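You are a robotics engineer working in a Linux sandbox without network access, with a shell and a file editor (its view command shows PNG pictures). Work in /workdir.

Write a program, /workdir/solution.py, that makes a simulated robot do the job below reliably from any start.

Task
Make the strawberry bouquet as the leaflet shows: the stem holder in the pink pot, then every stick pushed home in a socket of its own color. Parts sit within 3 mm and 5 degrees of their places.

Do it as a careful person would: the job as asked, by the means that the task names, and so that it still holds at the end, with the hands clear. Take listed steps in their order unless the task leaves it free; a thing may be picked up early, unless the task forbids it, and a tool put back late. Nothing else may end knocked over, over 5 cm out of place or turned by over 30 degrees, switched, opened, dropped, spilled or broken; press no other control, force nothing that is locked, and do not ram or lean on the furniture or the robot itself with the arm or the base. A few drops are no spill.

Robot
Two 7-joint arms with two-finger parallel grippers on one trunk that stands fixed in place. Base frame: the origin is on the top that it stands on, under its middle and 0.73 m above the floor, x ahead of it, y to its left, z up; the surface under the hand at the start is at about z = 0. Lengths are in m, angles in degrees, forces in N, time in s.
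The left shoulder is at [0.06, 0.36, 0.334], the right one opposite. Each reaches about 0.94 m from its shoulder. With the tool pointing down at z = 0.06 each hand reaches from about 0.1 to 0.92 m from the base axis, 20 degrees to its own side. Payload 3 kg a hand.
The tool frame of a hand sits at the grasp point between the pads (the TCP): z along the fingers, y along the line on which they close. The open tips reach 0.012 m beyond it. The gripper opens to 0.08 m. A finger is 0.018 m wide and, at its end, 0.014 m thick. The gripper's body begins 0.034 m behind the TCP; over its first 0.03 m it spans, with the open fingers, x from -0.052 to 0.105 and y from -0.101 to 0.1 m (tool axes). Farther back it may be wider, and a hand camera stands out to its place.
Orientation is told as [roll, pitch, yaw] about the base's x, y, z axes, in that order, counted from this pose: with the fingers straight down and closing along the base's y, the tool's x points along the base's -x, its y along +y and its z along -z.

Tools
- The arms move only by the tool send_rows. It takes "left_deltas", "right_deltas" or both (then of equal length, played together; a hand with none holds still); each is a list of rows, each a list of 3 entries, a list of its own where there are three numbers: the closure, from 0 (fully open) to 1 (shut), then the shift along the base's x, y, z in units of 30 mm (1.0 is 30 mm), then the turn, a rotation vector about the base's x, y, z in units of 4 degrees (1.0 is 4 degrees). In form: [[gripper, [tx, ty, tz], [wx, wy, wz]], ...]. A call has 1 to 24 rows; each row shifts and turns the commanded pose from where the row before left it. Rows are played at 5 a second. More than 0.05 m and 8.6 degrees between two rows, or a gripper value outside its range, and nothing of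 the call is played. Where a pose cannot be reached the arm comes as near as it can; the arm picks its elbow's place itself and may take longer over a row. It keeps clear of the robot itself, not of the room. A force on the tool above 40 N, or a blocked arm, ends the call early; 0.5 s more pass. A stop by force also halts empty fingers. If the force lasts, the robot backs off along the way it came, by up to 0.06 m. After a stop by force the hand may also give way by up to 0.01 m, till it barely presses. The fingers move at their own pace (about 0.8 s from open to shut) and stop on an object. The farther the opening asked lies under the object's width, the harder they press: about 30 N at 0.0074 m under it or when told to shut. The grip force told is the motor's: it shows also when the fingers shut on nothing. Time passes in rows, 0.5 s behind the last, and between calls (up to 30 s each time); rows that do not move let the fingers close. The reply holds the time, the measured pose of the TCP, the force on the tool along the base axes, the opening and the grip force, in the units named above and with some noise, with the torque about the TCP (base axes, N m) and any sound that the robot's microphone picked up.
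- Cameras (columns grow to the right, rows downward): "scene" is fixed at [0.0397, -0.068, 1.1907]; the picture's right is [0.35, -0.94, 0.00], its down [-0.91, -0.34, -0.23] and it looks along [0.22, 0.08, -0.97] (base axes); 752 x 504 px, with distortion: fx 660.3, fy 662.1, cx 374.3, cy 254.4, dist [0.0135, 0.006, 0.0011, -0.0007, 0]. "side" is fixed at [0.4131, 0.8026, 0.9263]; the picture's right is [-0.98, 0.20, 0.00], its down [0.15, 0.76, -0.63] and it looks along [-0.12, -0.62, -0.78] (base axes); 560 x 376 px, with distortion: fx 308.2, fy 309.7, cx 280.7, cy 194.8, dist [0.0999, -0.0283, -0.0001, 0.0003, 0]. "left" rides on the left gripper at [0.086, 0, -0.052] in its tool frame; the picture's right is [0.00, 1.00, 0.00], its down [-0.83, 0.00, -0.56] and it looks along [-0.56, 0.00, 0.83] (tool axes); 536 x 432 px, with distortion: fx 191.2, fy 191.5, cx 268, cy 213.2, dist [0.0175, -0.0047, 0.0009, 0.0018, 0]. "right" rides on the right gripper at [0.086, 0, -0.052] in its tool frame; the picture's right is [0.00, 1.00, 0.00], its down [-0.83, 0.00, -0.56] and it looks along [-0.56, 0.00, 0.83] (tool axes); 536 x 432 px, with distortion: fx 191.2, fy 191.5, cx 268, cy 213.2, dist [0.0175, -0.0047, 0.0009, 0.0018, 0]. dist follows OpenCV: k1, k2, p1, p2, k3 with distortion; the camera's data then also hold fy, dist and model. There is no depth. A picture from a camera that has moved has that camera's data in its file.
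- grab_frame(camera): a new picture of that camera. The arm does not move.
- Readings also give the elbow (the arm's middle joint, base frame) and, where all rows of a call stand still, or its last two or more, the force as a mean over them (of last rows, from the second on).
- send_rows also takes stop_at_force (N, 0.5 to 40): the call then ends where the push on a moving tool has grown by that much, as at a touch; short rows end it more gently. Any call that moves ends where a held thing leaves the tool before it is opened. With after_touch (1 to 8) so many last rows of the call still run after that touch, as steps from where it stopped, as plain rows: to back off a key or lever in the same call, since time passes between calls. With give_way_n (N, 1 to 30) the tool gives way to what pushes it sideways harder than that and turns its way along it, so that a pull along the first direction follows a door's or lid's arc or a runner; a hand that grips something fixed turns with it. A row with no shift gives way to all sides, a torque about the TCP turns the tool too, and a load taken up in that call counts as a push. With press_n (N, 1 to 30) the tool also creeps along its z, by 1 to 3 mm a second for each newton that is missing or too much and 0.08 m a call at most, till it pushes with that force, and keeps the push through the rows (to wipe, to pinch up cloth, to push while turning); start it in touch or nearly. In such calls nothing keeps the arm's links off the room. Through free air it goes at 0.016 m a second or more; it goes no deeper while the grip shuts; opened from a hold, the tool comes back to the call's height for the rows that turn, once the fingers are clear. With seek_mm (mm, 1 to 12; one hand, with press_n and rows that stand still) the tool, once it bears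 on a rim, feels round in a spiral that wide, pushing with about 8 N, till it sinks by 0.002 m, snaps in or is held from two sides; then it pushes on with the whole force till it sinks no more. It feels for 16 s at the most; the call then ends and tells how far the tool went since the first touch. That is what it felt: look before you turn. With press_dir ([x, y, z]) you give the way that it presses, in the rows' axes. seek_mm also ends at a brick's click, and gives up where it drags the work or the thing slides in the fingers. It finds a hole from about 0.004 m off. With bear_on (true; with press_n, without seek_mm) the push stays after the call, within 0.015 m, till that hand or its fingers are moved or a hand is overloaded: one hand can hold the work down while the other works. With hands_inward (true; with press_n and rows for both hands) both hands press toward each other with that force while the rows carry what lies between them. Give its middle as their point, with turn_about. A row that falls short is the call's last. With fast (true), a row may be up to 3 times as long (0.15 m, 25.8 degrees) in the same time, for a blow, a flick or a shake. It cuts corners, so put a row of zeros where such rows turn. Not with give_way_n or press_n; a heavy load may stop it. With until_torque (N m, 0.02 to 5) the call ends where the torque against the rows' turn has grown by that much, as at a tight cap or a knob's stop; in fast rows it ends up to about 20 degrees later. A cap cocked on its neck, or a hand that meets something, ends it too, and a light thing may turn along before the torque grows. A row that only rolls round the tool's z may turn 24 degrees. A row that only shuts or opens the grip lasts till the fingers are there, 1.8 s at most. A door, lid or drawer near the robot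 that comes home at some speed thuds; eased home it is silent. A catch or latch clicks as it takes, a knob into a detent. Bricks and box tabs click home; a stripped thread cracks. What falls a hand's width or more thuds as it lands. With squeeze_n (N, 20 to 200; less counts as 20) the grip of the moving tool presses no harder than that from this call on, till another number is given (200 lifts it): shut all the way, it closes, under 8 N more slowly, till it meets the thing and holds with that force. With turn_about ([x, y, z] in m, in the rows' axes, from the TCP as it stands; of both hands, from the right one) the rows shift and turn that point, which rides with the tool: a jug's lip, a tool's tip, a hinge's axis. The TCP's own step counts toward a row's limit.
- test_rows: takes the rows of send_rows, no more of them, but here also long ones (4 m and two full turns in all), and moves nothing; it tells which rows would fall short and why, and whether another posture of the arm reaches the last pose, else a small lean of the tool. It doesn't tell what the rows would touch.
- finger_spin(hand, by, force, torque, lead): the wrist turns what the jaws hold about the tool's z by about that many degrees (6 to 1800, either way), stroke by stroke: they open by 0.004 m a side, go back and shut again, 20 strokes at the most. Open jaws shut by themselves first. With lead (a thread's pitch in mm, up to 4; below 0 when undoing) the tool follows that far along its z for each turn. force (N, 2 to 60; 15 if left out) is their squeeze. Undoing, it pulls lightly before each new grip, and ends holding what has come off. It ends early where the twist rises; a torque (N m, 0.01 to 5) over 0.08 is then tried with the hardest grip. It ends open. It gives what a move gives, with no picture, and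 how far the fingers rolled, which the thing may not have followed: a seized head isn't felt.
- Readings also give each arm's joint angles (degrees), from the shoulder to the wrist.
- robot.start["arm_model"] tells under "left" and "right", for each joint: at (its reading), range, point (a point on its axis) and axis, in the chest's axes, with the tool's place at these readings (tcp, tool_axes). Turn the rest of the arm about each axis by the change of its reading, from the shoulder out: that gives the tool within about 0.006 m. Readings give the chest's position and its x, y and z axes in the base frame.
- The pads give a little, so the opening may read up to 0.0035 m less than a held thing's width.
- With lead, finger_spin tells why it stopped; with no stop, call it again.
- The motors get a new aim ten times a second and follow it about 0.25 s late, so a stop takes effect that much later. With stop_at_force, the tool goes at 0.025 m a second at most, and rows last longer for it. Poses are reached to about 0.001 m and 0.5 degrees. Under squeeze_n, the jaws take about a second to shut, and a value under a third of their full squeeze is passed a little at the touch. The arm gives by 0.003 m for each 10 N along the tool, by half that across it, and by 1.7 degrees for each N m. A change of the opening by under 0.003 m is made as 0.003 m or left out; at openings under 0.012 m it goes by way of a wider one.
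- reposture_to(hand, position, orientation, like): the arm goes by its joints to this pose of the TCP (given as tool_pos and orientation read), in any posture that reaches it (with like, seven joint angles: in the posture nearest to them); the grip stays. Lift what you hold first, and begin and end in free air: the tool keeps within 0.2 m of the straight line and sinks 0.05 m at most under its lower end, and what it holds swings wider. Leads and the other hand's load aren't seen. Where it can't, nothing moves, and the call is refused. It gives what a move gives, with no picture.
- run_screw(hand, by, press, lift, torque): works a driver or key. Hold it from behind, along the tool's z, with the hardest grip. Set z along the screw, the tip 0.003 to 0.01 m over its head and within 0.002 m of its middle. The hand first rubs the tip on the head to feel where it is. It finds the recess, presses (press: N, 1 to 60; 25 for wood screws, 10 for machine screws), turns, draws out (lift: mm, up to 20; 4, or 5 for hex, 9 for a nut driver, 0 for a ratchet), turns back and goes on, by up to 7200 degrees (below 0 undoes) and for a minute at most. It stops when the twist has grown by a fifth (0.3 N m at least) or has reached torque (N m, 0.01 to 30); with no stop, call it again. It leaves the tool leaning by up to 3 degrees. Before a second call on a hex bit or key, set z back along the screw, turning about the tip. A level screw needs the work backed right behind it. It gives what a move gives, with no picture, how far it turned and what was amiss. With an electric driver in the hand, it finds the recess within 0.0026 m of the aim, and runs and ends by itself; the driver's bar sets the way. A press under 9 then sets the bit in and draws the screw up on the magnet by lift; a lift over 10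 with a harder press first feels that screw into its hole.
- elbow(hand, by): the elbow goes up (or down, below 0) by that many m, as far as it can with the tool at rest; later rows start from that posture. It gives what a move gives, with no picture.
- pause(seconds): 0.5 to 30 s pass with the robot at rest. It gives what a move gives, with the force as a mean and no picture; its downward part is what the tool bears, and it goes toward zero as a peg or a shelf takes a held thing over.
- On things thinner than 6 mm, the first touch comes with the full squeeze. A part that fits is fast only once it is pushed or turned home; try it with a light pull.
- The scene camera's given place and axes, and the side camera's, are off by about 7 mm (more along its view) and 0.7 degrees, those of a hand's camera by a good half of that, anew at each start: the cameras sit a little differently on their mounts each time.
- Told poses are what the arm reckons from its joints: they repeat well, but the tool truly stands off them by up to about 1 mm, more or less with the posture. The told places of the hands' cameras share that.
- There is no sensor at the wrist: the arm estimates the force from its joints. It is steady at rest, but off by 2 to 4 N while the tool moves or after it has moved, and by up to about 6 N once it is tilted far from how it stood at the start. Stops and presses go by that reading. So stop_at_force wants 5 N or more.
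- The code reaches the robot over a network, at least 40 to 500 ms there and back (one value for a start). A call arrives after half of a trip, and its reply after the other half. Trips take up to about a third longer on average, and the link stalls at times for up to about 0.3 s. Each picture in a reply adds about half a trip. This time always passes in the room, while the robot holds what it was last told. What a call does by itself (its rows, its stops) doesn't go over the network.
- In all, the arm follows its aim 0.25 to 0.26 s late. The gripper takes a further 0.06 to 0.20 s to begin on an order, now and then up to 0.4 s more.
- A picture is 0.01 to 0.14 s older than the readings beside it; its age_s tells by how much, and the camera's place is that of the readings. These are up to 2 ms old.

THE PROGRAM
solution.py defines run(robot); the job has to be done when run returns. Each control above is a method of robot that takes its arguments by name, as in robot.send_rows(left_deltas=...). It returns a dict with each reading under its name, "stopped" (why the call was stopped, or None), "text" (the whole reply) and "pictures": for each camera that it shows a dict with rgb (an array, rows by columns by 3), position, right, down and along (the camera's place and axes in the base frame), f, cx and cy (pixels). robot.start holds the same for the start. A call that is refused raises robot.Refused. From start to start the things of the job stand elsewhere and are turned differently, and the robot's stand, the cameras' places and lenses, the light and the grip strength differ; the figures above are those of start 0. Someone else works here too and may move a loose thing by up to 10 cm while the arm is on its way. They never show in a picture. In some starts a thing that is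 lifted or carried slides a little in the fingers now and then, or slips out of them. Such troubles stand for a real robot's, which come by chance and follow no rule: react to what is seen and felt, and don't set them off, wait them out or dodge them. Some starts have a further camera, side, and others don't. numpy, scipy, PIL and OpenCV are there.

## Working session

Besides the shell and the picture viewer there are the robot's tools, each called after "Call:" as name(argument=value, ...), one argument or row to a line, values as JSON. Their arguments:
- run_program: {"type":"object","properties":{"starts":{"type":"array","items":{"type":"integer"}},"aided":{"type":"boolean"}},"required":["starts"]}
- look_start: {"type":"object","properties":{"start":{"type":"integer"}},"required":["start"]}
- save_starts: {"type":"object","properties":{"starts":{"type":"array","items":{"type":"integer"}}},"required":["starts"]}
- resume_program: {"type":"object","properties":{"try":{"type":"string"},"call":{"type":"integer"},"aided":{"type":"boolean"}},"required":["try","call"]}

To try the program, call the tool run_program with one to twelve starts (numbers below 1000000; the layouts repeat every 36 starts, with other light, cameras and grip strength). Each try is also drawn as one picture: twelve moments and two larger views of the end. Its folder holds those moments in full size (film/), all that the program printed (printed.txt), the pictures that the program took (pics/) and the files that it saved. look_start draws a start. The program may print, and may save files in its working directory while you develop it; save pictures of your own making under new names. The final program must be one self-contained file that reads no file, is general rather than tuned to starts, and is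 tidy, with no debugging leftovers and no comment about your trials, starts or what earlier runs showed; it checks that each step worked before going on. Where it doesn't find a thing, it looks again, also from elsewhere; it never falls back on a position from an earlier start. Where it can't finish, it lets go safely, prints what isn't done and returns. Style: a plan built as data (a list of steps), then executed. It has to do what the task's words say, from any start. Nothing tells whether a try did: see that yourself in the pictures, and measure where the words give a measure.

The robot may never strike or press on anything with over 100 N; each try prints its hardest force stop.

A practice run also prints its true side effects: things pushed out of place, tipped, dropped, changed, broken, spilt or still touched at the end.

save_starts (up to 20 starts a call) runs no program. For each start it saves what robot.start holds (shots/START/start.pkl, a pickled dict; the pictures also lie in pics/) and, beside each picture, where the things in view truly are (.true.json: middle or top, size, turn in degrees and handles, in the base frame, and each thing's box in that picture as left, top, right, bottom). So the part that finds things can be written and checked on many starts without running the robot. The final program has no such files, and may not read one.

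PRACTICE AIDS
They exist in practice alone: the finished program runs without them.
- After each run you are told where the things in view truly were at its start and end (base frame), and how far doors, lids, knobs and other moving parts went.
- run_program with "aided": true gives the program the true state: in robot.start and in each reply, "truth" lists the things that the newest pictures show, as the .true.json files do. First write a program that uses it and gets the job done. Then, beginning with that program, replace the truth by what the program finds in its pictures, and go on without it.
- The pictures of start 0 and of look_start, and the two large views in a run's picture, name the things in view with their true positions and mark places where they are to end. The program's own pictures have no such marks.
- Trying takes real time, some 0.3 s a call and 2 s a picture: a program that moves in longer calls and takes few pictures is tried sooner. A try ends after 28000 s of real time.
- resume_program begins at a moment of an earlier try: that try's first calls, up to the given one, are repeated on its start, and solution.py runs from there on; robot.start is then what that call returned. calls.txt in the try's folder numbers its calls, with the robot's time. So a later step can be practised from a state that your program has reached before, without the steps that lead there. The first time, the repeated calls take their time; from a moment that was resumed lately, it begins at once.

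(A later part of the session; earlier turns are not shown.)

```bash
cd /workdir; mkdir -p v; python3 - <<'E'
import cv2, numpy as np
for g in range(6):
    ims=[]
    for s in range(g*6,g*6+6):
        im=cv2.imread(f'shots/{s}/pics/000_scene.png')
        im=cv2.resize(im,(752,504))
        cv2.putText(im,str(s),(10,30),0,1,(0,255,255),2)
        ims.append(im)
    cv2.imwrite(f'v/scene{g}.png',np.vstack([np.hstack(ims[i*2:i*2+2]) for i in range(3)]))
import glob,pickle
for s in range(36):
    st=pickle.load(open(f'shots/{s}/start.pkl','rb'))
    p=st['pictures']
    print(s,list(p),p['scene']['rgb'].shape,p['scene']['position'],p['scene']['f'],p['left']['rgb'].shape,p['left']['f'],p['right']['f'], st['chest position'], st['left_tool_pos'], st['right_tool_pos'])
E
```

```text
0 ['scene', 'right', 'left', 'side'] (504, 752, 3) [ 0.0397 -0.068   1.1907] 660.3 (432, 536, 3) 191.2 191.2 [0.0, 0.0001, 0.334] [0.515, 0.2199, 0.2993] [0.6102, -0.2184, 0.3794]
1 ['scene', 'right', 'left', 'side'] (504, 752, 3) [0.0514 0.0987 1.0573] 500.6 (432, 536, 3) 191.2 191.2 [-0.0, -0.0, 0.3339] [0.5826, 0.2543, 0.3288] [0.6438, -0.2712, 0.3424]
2 ['scene', 'right', 'left', 'side'] (504, 752, 3) [-0.0564 -0.0455  1.0488] 672.7 (432, 536, 3) 191.2 191.2 [0.0001, -0.0001, 0.3339] [0.4793, 0.0722, 0.3767] [0.4524, -0.3281, 0.3287]
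3 ['scene', 'right', 'left', 'side'] (504, 752, 3) [ 0.0285 -0.0412  1.0525] 546.3 (432, 536, 3) 191.2 191.2 [0.0001, -0.0001, 0.334] [0.6186, 0.2882, 0.3348] [0.5753, -0.2554, 0.3019]
4 ['scene', 'right', 'left', 'side'] (504, 752, 3) [-0.0139 -0.1453  1.0495] 462.1 (432, 536, 3) 191.2 191.2 [-0.0001, 0.0, 0.334] [0.5255, 0.2204, 0.3425] [0.5394, -0.3109, 0.3544]
5 ['scene', 'right', 'left', 'side'] (504, 752, 3) [-0.0401  0.0559  1.0603] 499.6 (432, 536, 3) 191.2 191.2 [-0.0, -0.0002, 0.334] [0.5354, 0.0986, 0.302] [0.4662, -0.4256, 0.3671]
6 ['scene', 'right', 'left', 'side'] (504, 752, 3) [0.081  0.0348 1.0923] 672.7 (432, 536, 3) 191.2 191.2 [0.0001, -0.0001, 0.334] [0.6215, 0.19, 0.3747] [0.4811, -0.2725, 0.3488]
7 ['scene', 'right', 'left', 'side'] (504, 752, 3) [0.0559 0.0518 1.0714] 463.1 (432, 536, 3) 191.2 191.2 [0.0002, 0.0002, 0.3341] [0.6359, 0.2264, 0.3594] [0.6019, -0.3418, 0.3992]
8 ['scene', 'right', 'left', 'side'] (504, 752, 3) [0.0695 0.0505 1.1211] 597.3 (432, 536, 3) 191.2 191.2 [-0.0, -0.0001, 0.334] [0.5564, 0.4093, 0.3775] [0.4814, -0.0614, 0.3812]
9 ['scene', 'right', 'left', 'side'] (504, 752, 3) [-0.082  -0.0853  1.0818] 476.7 (432, 536, 3) 191.2 191.2 [0.0, -0.0001, 0.3339] [0.4446, 0.3896, 0.3715] [0.4841, -0.0245, 0.3104]
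10 ['scene', 'right', 'left', 'side'] (504, 752, 3) [ 0.0625 -0.0138  1.0769] 596.0 (432, 536, 3) 191.2 191.2 [0.0, -0.0001, 0.3338] [0.5792, 0.189, 0.3369] [0.4557, -0.248, 0.3553]
11 ['scene', 'right', 'left', 'side'] (504, 752, 3) [0.0767 0.0196 1.048 ] 603.6 (432, 536, 3) 191.2 191.2 [-0.0, 0.0, 0.3341] [0.5729, 0.198, 0.3316] [0.4888, -0.2728, 0.3013]
12 ['scene', 'right', 'left', 'side'] (504, 752, 3) [-0.0942  0.0091  0.8855] 330.9 (432, 536, 3) 191.2 191.2 [-0.0001, -0.0, 0.3338] [0.5065, 0.2476, 0.3679] [0.6405, -0.272, 0.3926]
13 ['scene', 'right', 'left', 'side'] (504, 752, 3) [ 0.2207 -0.1713  1.0733] 479.0 (432, 536, 3) 191.2 191.2 [-0.0001, 0.0001, 0.334] [0.5014, 0.2217, 0.3895] [0.651, -0.2541, 0.3749]
14 ['scene', 'right', 'left', 'side'] (504, 752, 3) [-0.0186 -0.0275  1.1872] 672.7 (432, 536, 3) 191.2 191.2 [-0.0, -0.0, 0.334] [0.6418, 0.2471, 0.3368] [0.6094, -0.2714, 0.3071]
15 ['scene', 'right', 'left', 'side'] (504, 752, 3) [-0.0172 -0.0215  1.1854] 672.7 (432, 536, 3) 191.2 191.2 [-0.0, -0.0, 0.334] [0.5535, 0.3701, 0.3074] [0.5204, -0.1816, 0.3032]
16 ['scene', 'right', 'left', 'side'] (504, 752, 3) [-0.0655  0.0501  1.0102] 562.9 (432, 536, 3) 191.2 191.2 [-0.0, -0.0, 0.3338] [0.5427, 0.2407, 0.403] [0.518, -0.173, 0.4068]
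17 ['scene', 'right', 'left', 'side'] (504, 752, 3) [8.0000e-04 8.9200e-02 1.0995e+00] 672.7 (432, 536, 3) 191.2 191.2 [-0.0, 0.0, 0.3341] [0.5947, 0.1876, 0.3646] [0.4626, -0.2276, 0.2951]
18 ['scene', 'right', 'left', 'side'] (504, 752, 3) [-0.0122 -0.0616  1.0817] 672.7 (432, 536, 3) 191.2 191.2 [-0.0, -0.0002, 0.3339] [0.5093, 0.2003, 0.3046] [0.5201, -0.1573, 0.2996]
19 ['scene', 'right', 'left', 'side'] (504, 752, 3) [-0.0237  0.0588  1.0324] 596.4 (432, 536, 3) 191.2 191.2 [-0.0002, 0.0, 0.334] [0.5546, 0.3064, 0.3389] [0.4796, -0.0734, 0.3589]
20 ['scene', 'right', 'left', 'side'] (504, 752, 3) [ 0.0894 -0.0179  1.0842] 672.7 (432, 536, 3) 191.2 191.2 [-0.0, -0.0002, 0.3341] [0.5053, 0.2338, 0.306] [0.6239, -0.2575, 0.3558]
21 ['scene', 'right', 'left', 'side'] (504, 752, 3) [ 0.1352 -0.0878  1.0931] 649.7 (432, 536, 3) 191.2 191.2 [0.0, 0.0001, 0.3339] [0.4857, 0.2498, 0.3035] [0.5878, -0.2077, 0.3532]
22 ['scene', 'right', 'left', 'side'] (504, 752, 3) [0.0342 0.0424 1.1423] 624.8 (432, 536, 3) 191.2 191.2 [0.0001, 0.0, 0.3341] [0.5988, 0.1289, 0.3485] [0.4905, -0.2918, 0.3244]
23 ['scene', 'right', 'left', 'side'] (504, 752, 3) [-0.0014 -0.0437  1.1517] 672.7 (432, 536, 3) 191.2 191.2 [-0.0, -0.0001, 0.3339] [0.6063, 0.0332, 0.3389] [0.4917, -0.4893, 0.3442]
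24 ['scene', 'right', 'left', 'side'] (504, 752, 3) [0.0789 0.0295 1.1432] 672.7 (432, 536, 3) 191.2 191.2 [0.0002, -0.0, 0.3339] [0.6029, 0.2228, 0.364] [0.6098, -0.2964, 0.332]
25 ['scene', 'right', 'left', 'side'] (504, 752, 3) [-0.0297 -0.0352  1.0344] 487.9 (432, 536, 3) 191.2 191.2 [0.0001, -0.0001, 0.334] [0.6224, 0.0394, 0.3805] [0.4537, -0.431, 0.3895]
26 ['scene', 'right', 'left', 'side'] (504, 752, 3) [0.0294 0.1855 1.015 ] 548.2 (432, 536, 3) 191.2 191.2 [0.0001, 0.0001, 0.3341] [0.5227, 0.1768, 0.3914] [0.5983, -0.2241, 0.2993]
27 ['scene', 'right', 'left', 'side'] (504, 752, 3) [0.0563 0.0592 1.1548] 672.7 (432, 536, 3) 191.2 191.2 [0.0, 0.0001, 0.334] [0.4887, 0.3854, 0.4034] [0.6753, -0.0217, 0.3199]
28 ['scene', 'right', 'left', 'side'] (504, 752, 3) [ 0.0394 -0.0592  1.1613] 663.4 (432, 536, 3) 191.2 191.2 [0.0001, -0.0, 0.334] [0.5479, 0.0695, 0.3542] [0.5595, -0.4079, 0.3628]
29 ['scene', 'right', 'left', 'side'] (504, 752, 3) [ 0.1738 -0.1194  1.0782] 631.4 (432, 536, 3) 191.2 191.2 [0.0001, -0.0, 0.334] [0.5604, 0.1666, 0.3286] [0.5359, -0.2673, 0.3416]
30 ['scene', 'right', 'left', 'side'] (504, 752, 3) [0.0167 0.0636 1.1639] 672.7 (432, 536, 3) 191.2 191.2 [-0.0001, 0.0001, 0.3339] [0.57, 0.1516, 0.3494] [0.6045, -0.2579, 0.4002]
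31 ['scene', 'right', 'left', 'side'] (504, 752, 3) [0.0518 0.1095 1.1449] 585.7 (432, 536, 3) 191.2 191.2 [0.0001, -0.0001, 0.334] [0.4189, 0.385, 0.3825] [0.4798, -0.0728, 0.3918]
32 ['scene', 'right', 'left', 'side'] (504, 752, 3) [0.0652 0.023  1.0618] 656.0 (432, 536, 3) 191.2 191.2 [0.0, 0.0001, 0.3338] [0.6024, 0.3034, 0.3406] [0.5911, -0.2851, 0.3039]
33 ['scene', 'right', 'left', 'side'] (504, 752, 3) [-0.034   0.0107  1.0868] 672.7 (432, 536, 3) 191.2 191.2 [-0.0001, -0.0001, 0.3339] [0.5851, 0.2411, 0.3421] [0.5161, -0.2783, 0.3833]
34 ['scene', 'right', 'left', 'side'] (504, 752, 3) [ 0.0671 -0.0042  1.117 ] 649.0 (432, 536, 3) 191.2 191.2 [-0.0001, -0.0, 0.3341] [0.56, 0.2921, 0.3311] [0.5668, -0.1857, 0.3261]
35 ['scene', 'right', 'left', 'side'] (504, 752, 3) [0.0053 0.0746 1.0732] 665.3 (432, 536, 3) 191.2 191.2 [-0.0, -0.0, 0.334] [0.5936, 0.3076, 0.3969] [0.5524, -0.1418, 0.3613]
```

View /workdir/v/scene0.png

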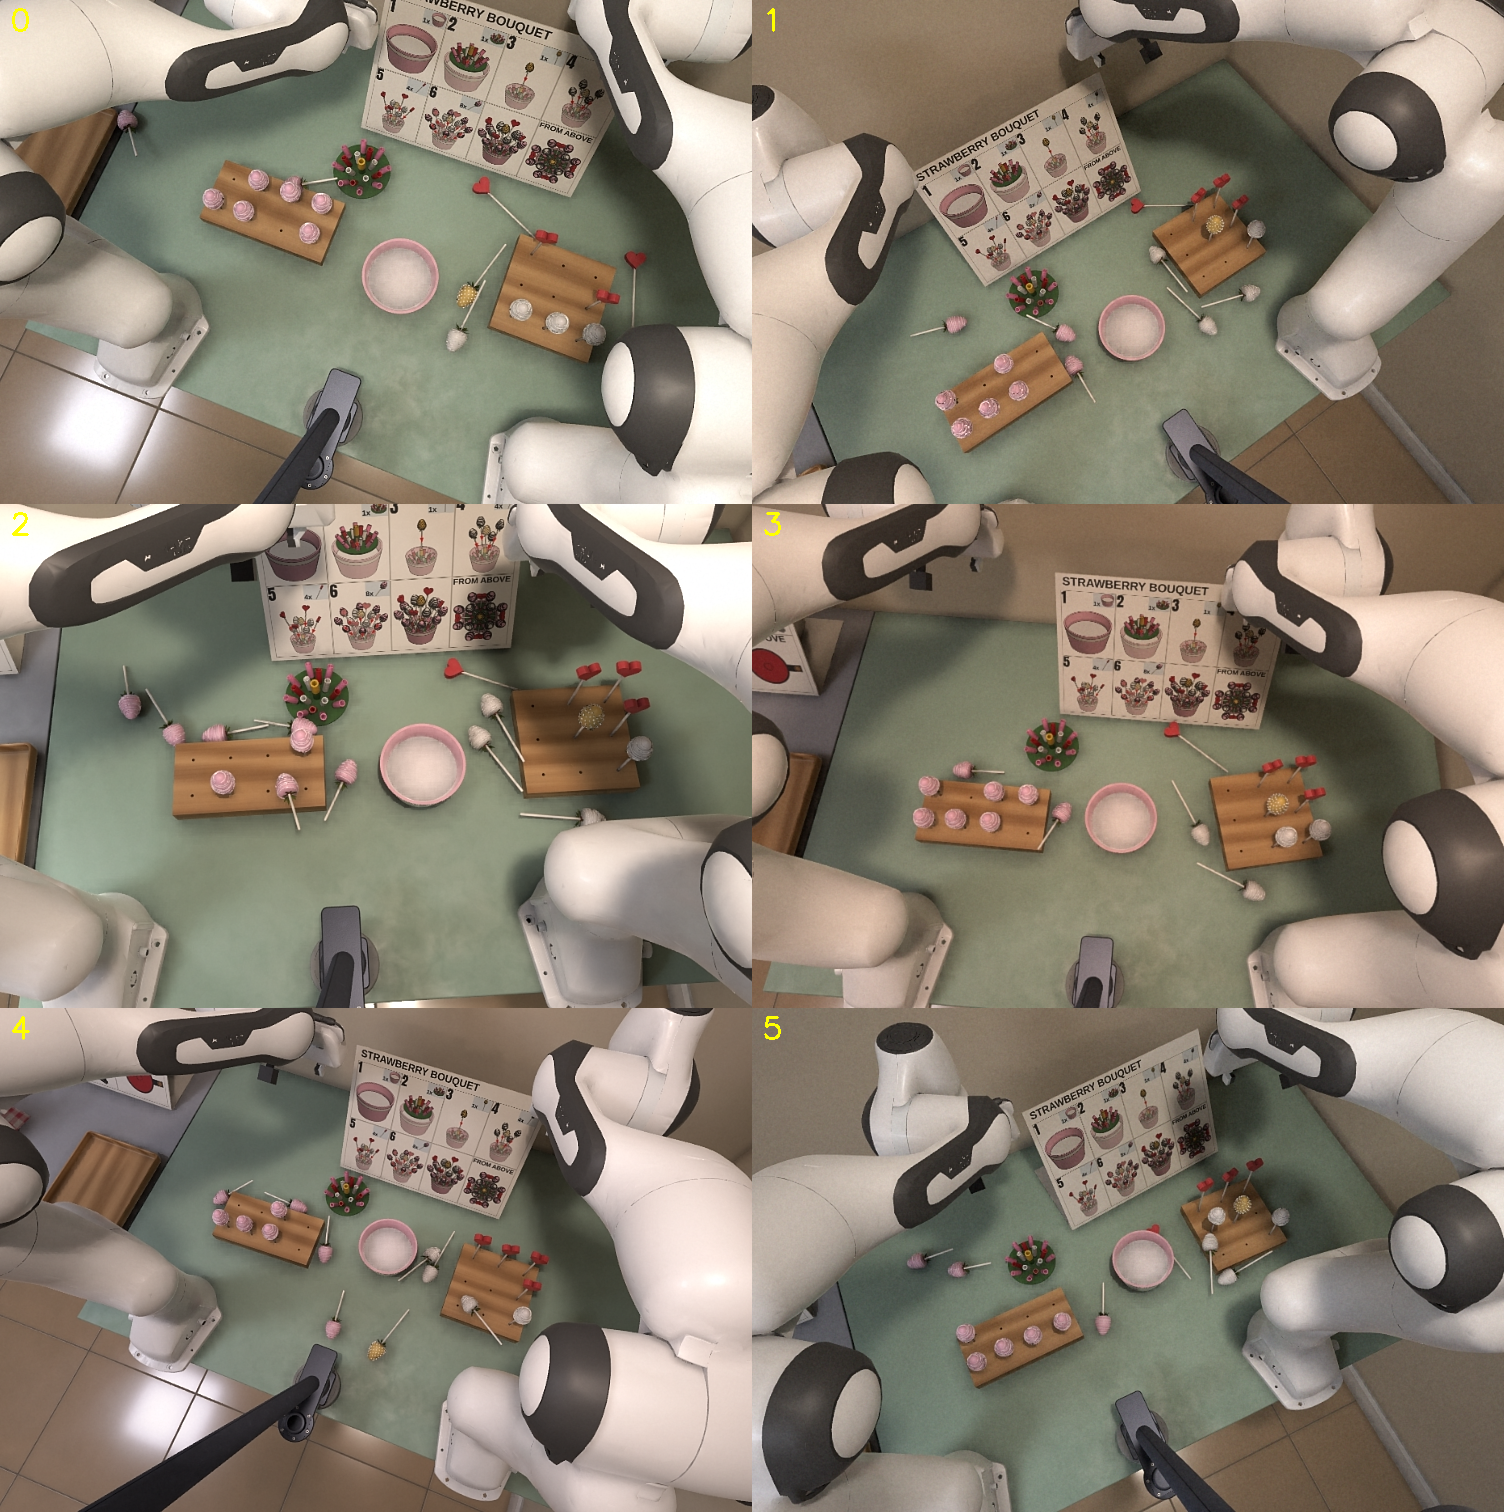

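```bash
cd /workdir; cat > lib0.py <<'E'
import cv2, numpy as np, pickle, json, glob
def proj(p, P):
    P=np.atleast_2d(np.asarray(P,float))-p['position']
    x=P@p['right'];y=P@p['down'];z=P@p['along']
    x=x/z;y=y/z
    k1,k2,p1,p2,k3=p['dist']
    r2=x*x+y*y;f=1+k1*r2+k2*r2*r2+k3*r2**3
    xd=x*f+2*p1*x*y+p2*(r2+2*x*x);yd=y*f+p1*(r2+2*y*y)+2*p2*x*y
    return np.stack([p['f']*xd+p['cx'],p['fy']*yd+p['cy']],-1)
def ortho(p,x0,x1,y0,y1,z=0.02,res=0.001):
    xs=np.arange(x1,x0,-res);ys=np.arange(y1,y0,-res)
    X,Y=np.meshgrid(xs,ys,indexing='ij')
    uv=proj(p,np.stack([X.ravel(),Y.ravel(),np.full(X.size,z)],1)).reshape(X.shape+(2,)).astype(np.float32)
    return cv2.remap(p['rgb'],uv[...,0],uv[...,1],cv2.INTER_CUBIC)
def load(s): return pickle.load(open(f'/workdir/shots/{s}/start.pkl','rb'))
def truth(s):
    seen={}
    for f in sorted(glob.glob(f'/workdir/shots/{s}/pics/*.true.json')):
        for t in json.load(open(f))['things']:
            seen[(t['name'],tuple(t['centre']))]=t
    return list(seen.values())
def loadpic(fn):
    p=json.load(open(fn.replace('.png','.json')))
    for k in ('position','right','down','along','dist'): p[k]=np.array(p[k],float)
    p['rgb']=cv2.imread(fn)[...,::-1].copy()
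    return p
E
python3 - <<'E'
from lib0 import *
for g in range(3):
    ims=[]
    for s in range(g*12,g*12+12):
        im=ortho(load(s)['pictures']['scene'],0.05,0.65,-0.65,0.7,res=0.0018)[...,::-1].copy()
        cv2.putText(im,str(s),(10,30),0,1,(0,255,255),2)
        ims.append(im)
    cv2.imwrite(f'v/o{g}.png',np.vstack([np.hstack(ims[i*2:i*2+2]) for i in range(6)]))
E
```

```text
(no output)
```

View /workdir/v/o0.png

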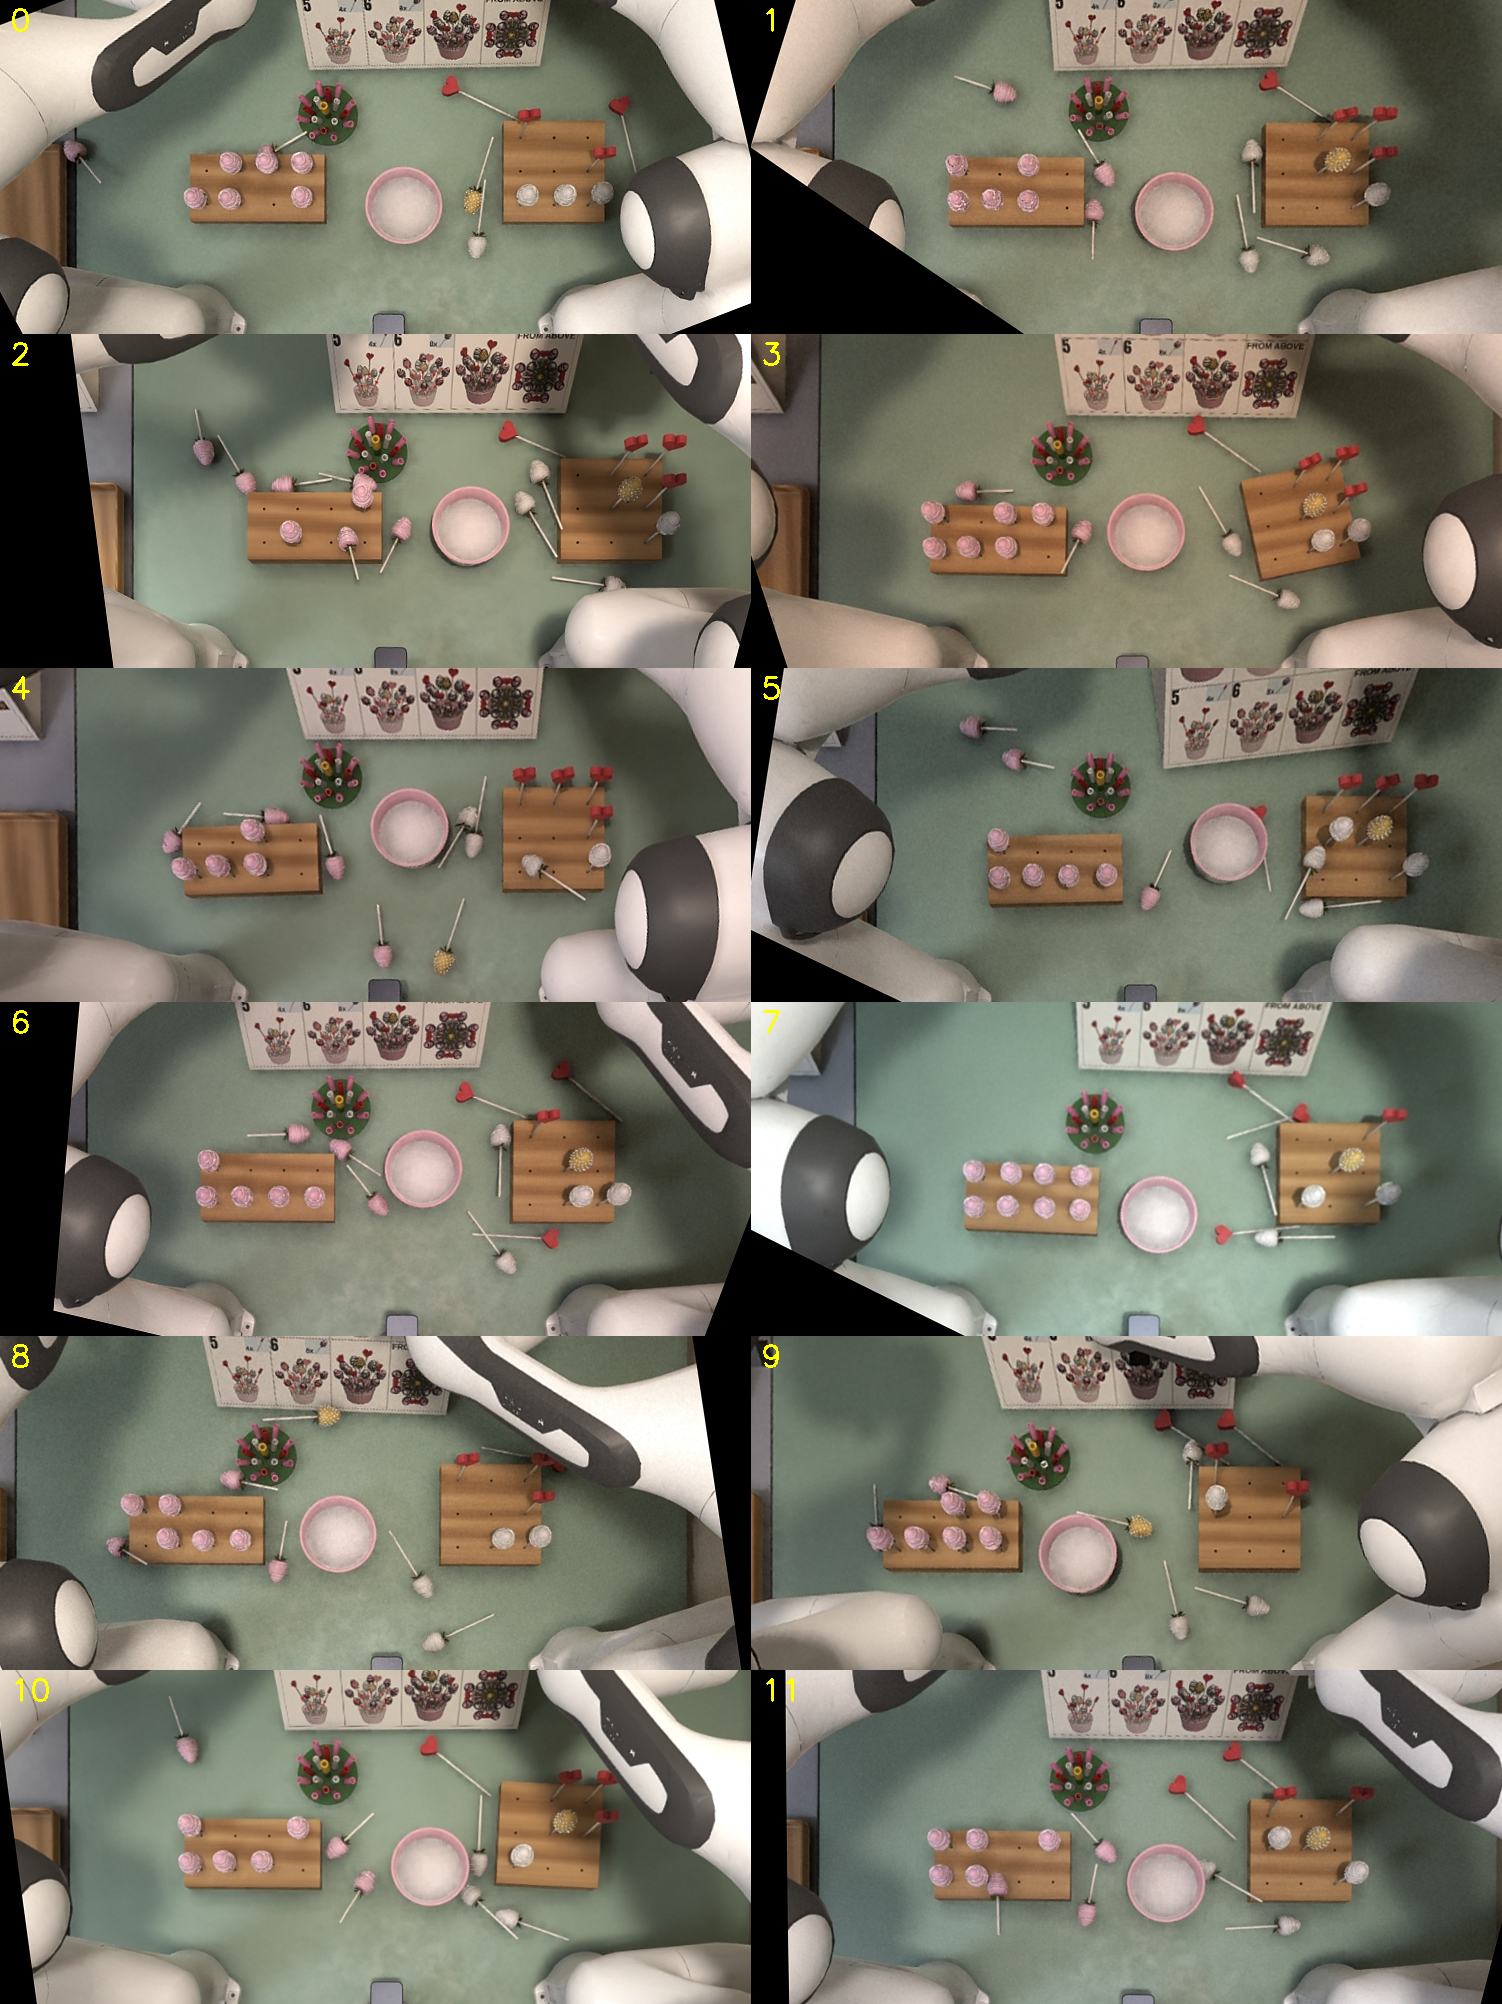

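View /workdir/v/o1.png

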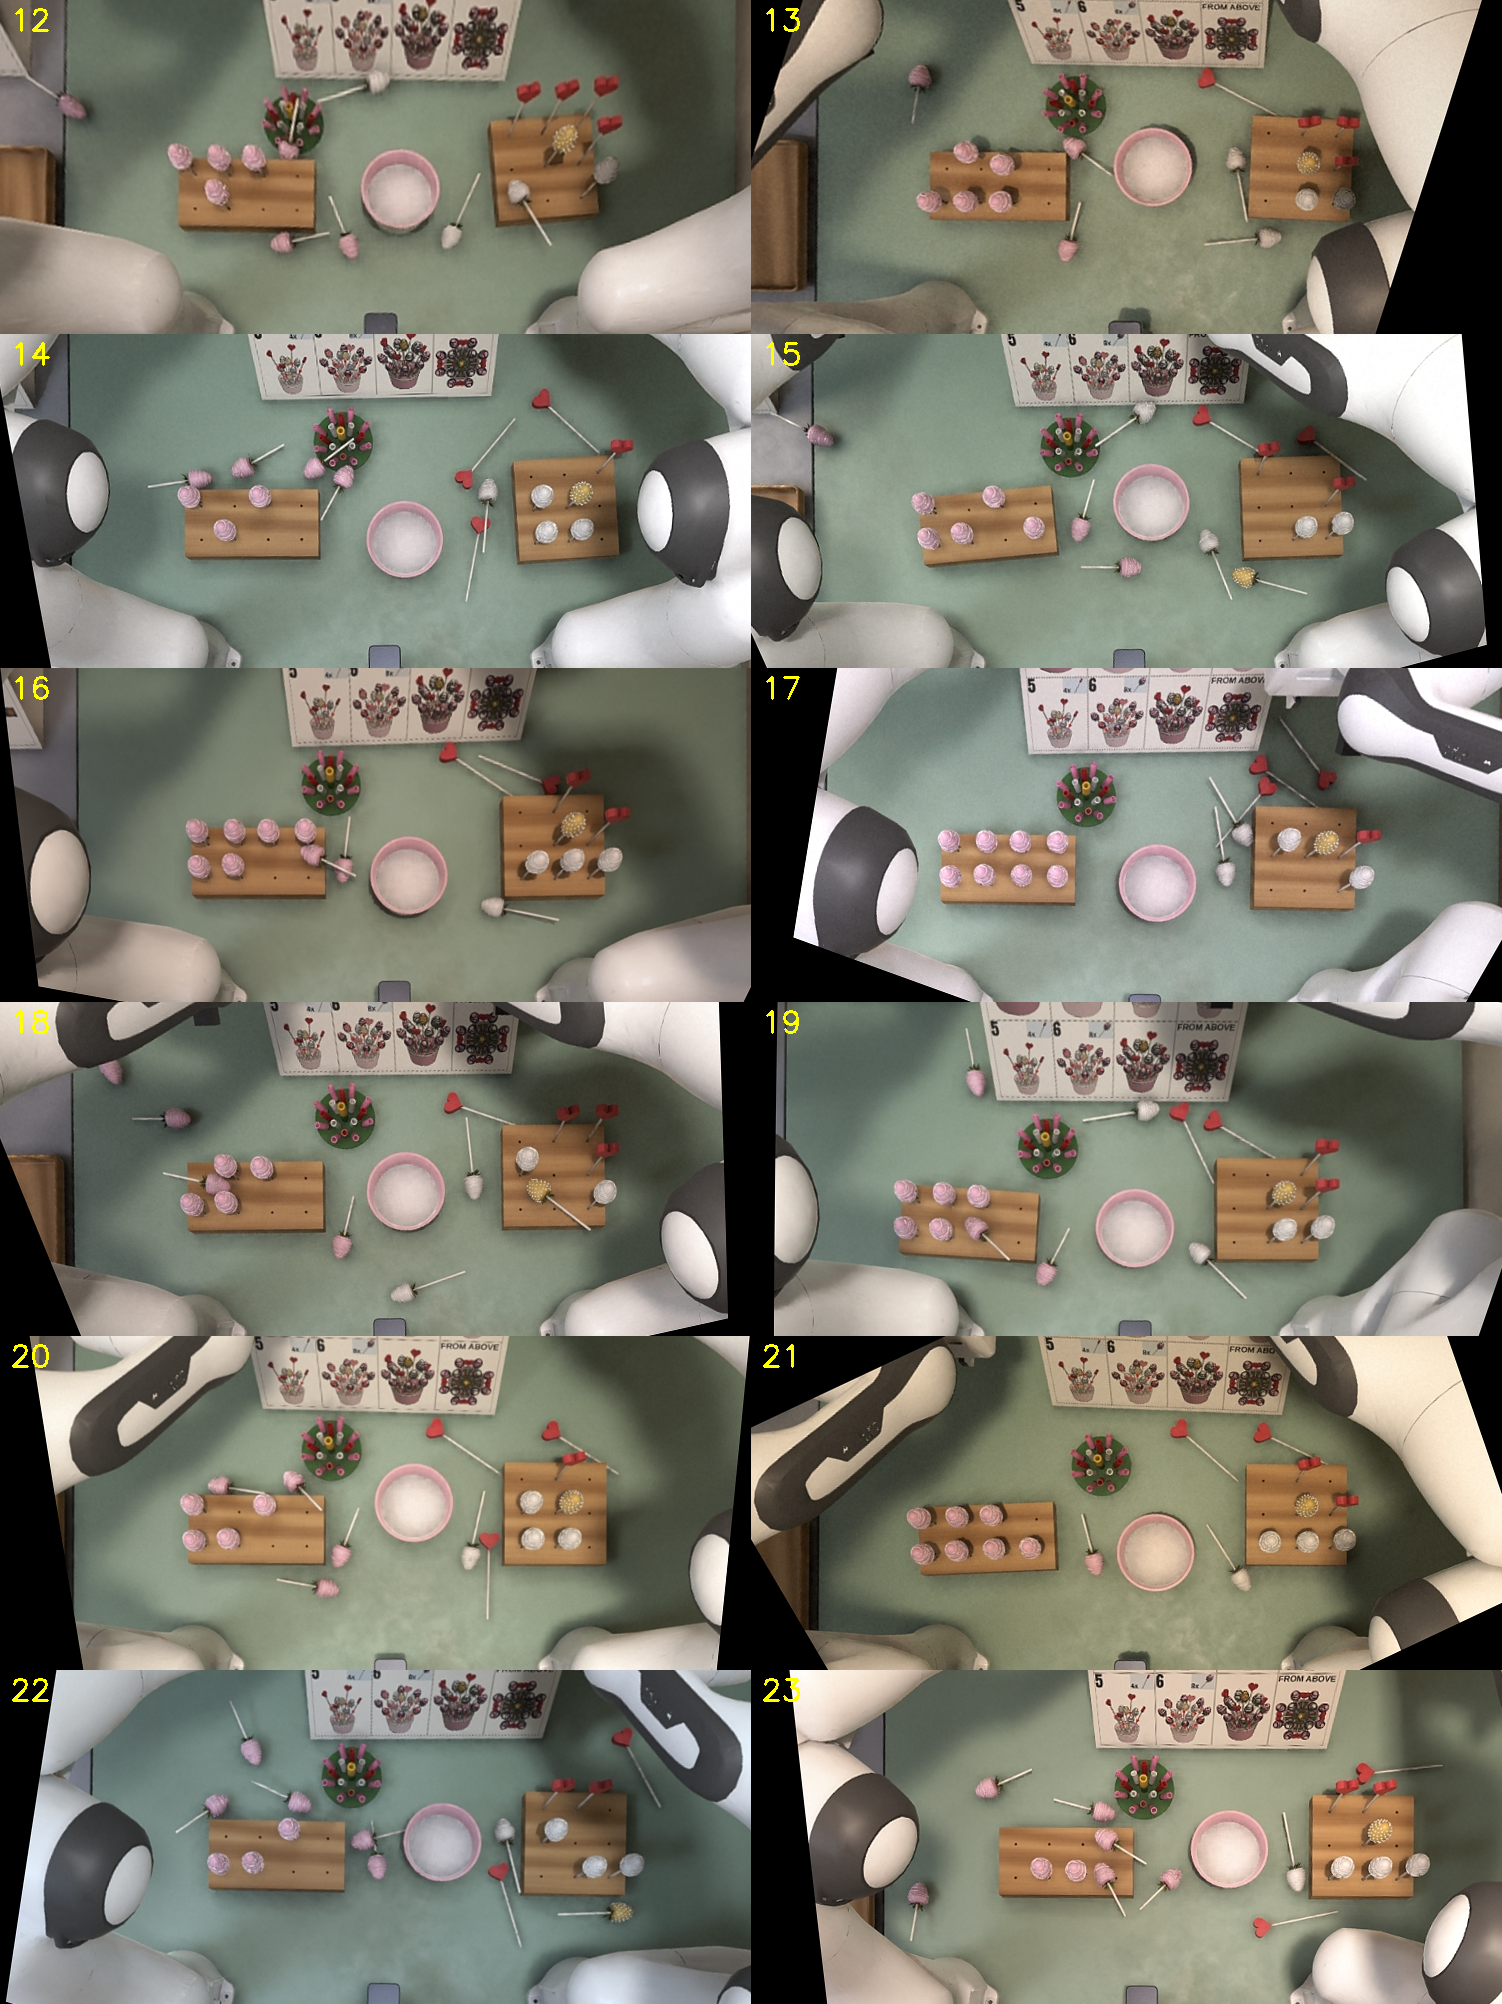

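View /workdir/v/o2.png

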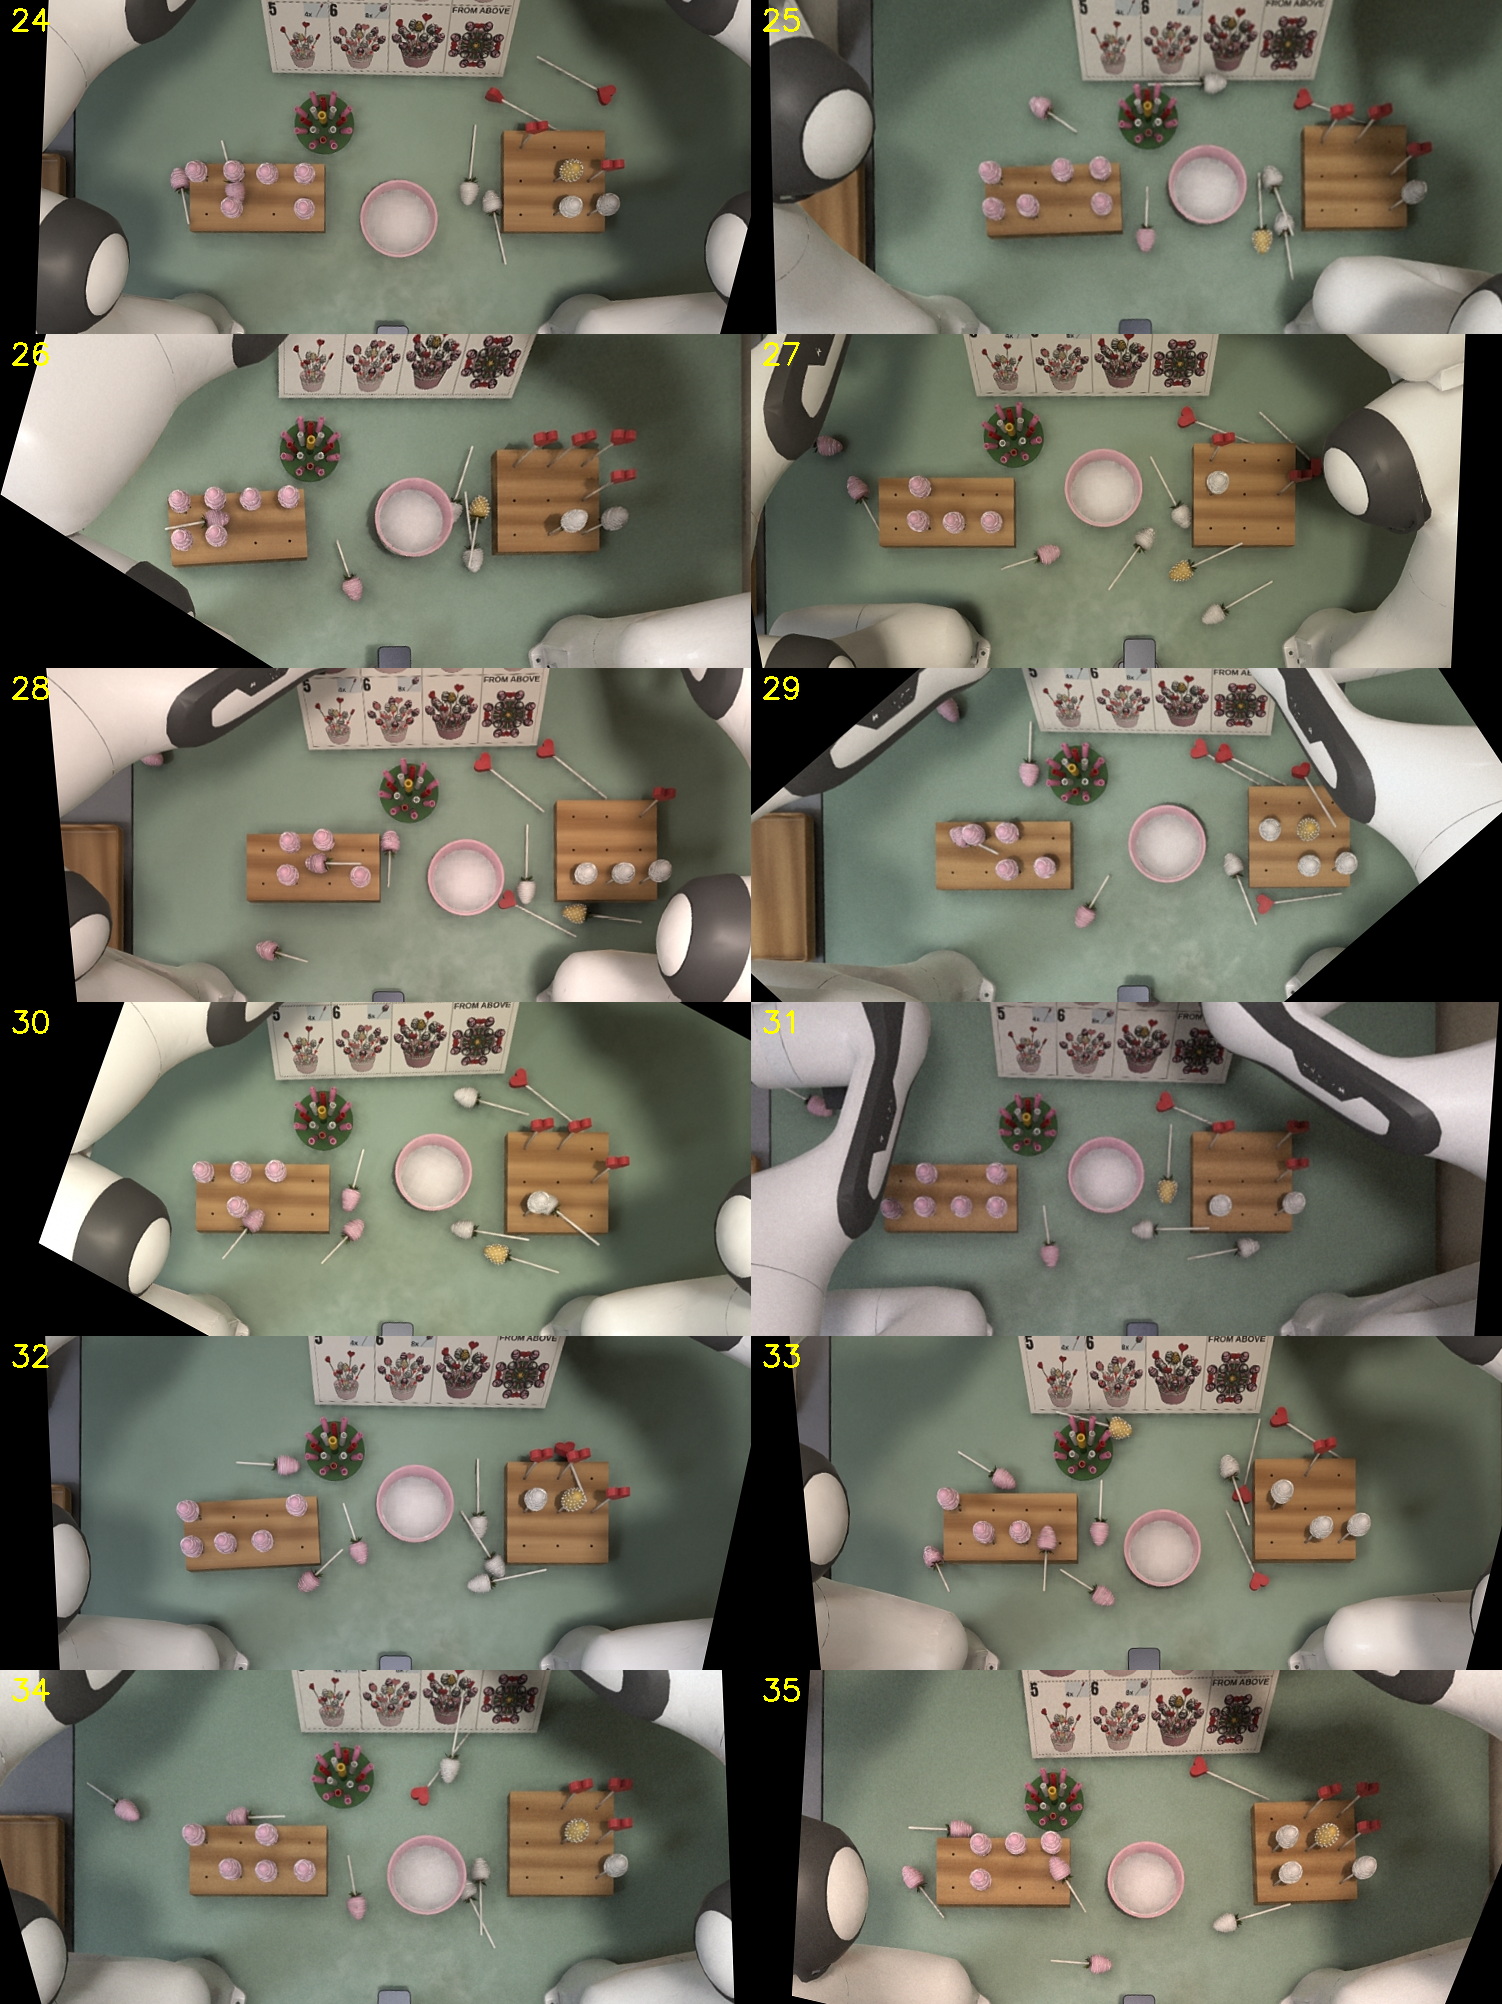

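```bash
cd /workdir
cat > base_ex.py <<'E'
import numpy as np, time, cv2, pickle
from scipy.spatial.transform import Rotation as Rot
R0=np.diag([-1.,1,-1])
def R_of(o): return Rot.from_euler('xyz',o,degrees=True).as_matrix()@R0
def rpy_of(R): return Rot.from_matrix(R@R0).as_euler('xyz',degrees=True)
def unit(v): v=np.asarray(v,float); return v/np.linalg.norm(v)
CAM_P=np.array([0.086,0,-0.052])
CAM_R=np.array([[0,1,0],[-0.828,0,-0.5607],[-0.5607,0,0.828]]).T
def tool_for_view(cam,target,down):
    a=unit(np.array(target)-np.array(cam)); d=np.array(down,float); d=unit(d-a*(d@a)); r=np.cross(d,a)
    R=np.stack([r,d,a],1)@CAM_R.T
    R=Rot.from_matrix(R).as_matrix()
    return np.array(cam)-R@CAM_P,R
class Bot:
    def __init__(s,robot):
        s.r=robot; s.last=robot.start; s.g={'left':0.,'right':0.}
    def pose(s,h): return np.array(s.last[h+'_tool_pos']),R_of(s.last[h+'_orientation'])
    def rows(s,h,p,R,g=None,step=0.03,ang=6):
        p0,R0_=s.pose(h)
        if R is None: R=R0_
        if g is not None: s.g[h]=g
        d=np.array(p)-p0; w=Rot.from_matrix(R@R0_.T).as_rotvec(degrees=True)
        n=max(1,int(np.ceil(max(np.linalg.norm(d)/step,np.linalg.norm(w)/ang))))
        return [[s.g[h],list(d/n/0.03),list(w/n/4)]]*n
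    def go(s,h,p,R=None,g=None,step=0.03,ang=6,show=False,**kw):
        rows=s.rows(h,p,R,g,step,ang)
        for i in range(0,len(rows),24):
            s.last=s.r.send_rows(**{h+'_deltas':rows[i:i+24]},**kw)
            if s.last['stopped']: print('STOP',s.last['stopped']); break
        p1,R1=s.pose(h)
        if show: print(s.last['text'])
        print(h,'t',s.last['time_s'],'err mm',np.round((p1-p)*1000,1),'deg',None if R is None else np.round(Rot.from_matrix(R1@R.T).magnitude()*57.3,2),'F',s.last[h+'_force'],'open',s.last[h+'_opening'],'q',s.last[h+'_joint angles'],list(s.last.get('pictures',{})))
        return s.last
    def view(s,h,cam,target,down):
        p,R=tool_for_view(cam,target,down); s.go(h,p,R); return s.pic(h)
    def pic(s,c):
        r=s.r.grab_frame(camera=c); return r
E
cat > ex1.py <<'E'
def run(robot):
    b=Bot(robot)
    T={t['name']:t for t in robot.start['truth']}
    H=np.array(T['stem holder']['centre']); P=np.array(T['pink pot']['centre'])
    print(H,P)
    r=b.go('right',[0.45,-0.4,0.4],R0,show=True)
    print(r.keys())
    r=b.view('left',[H[0]-0.08,H[1],0.2],H,[1,0,0]); print(r.keys(), r['text'])
    print(robot.test_rows(left_deltas=[[0,[0,0,1],[0,0,0]]]))
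    b.view('left',[H[0]-0.05,H[1],0.14],H,[1,0,0])
    b.view('left',[H[0],H[1],0.14],H,[1,0,0])
    b.view('left',[H[0]-0.03,H[1]-0.05,0.14],H,[1,1,0])
    b.view('left',[H[0]-0.03,H[1]+0.05,0.14],H,[1,-1,0])
    b.view('left',[H[0],H[1]+0.08,0.14],H,[0,-1,0])
    b.view('left',[H[0]-0.03,H[1],0.25],H,[1,0,0])
    b.view('left',[P[0],P[1],0.22],P,[1,0,0])
    b.view('left',[P[0]-0.05,P[1],0.2],P,[1,0,0])
    b.go('left',[0.4,0.2,0.3],R0)
    for y in (0.12,0.0,-0.12):
        b.view('left',[0.44,y,0.19],[0.58,y,0.05],[0,0,1])
    b.go('left',[0.4,0.3,0.3],R0)
E
cat base_ex.py ex1.py > solution.py
```

```text
(no output)
```

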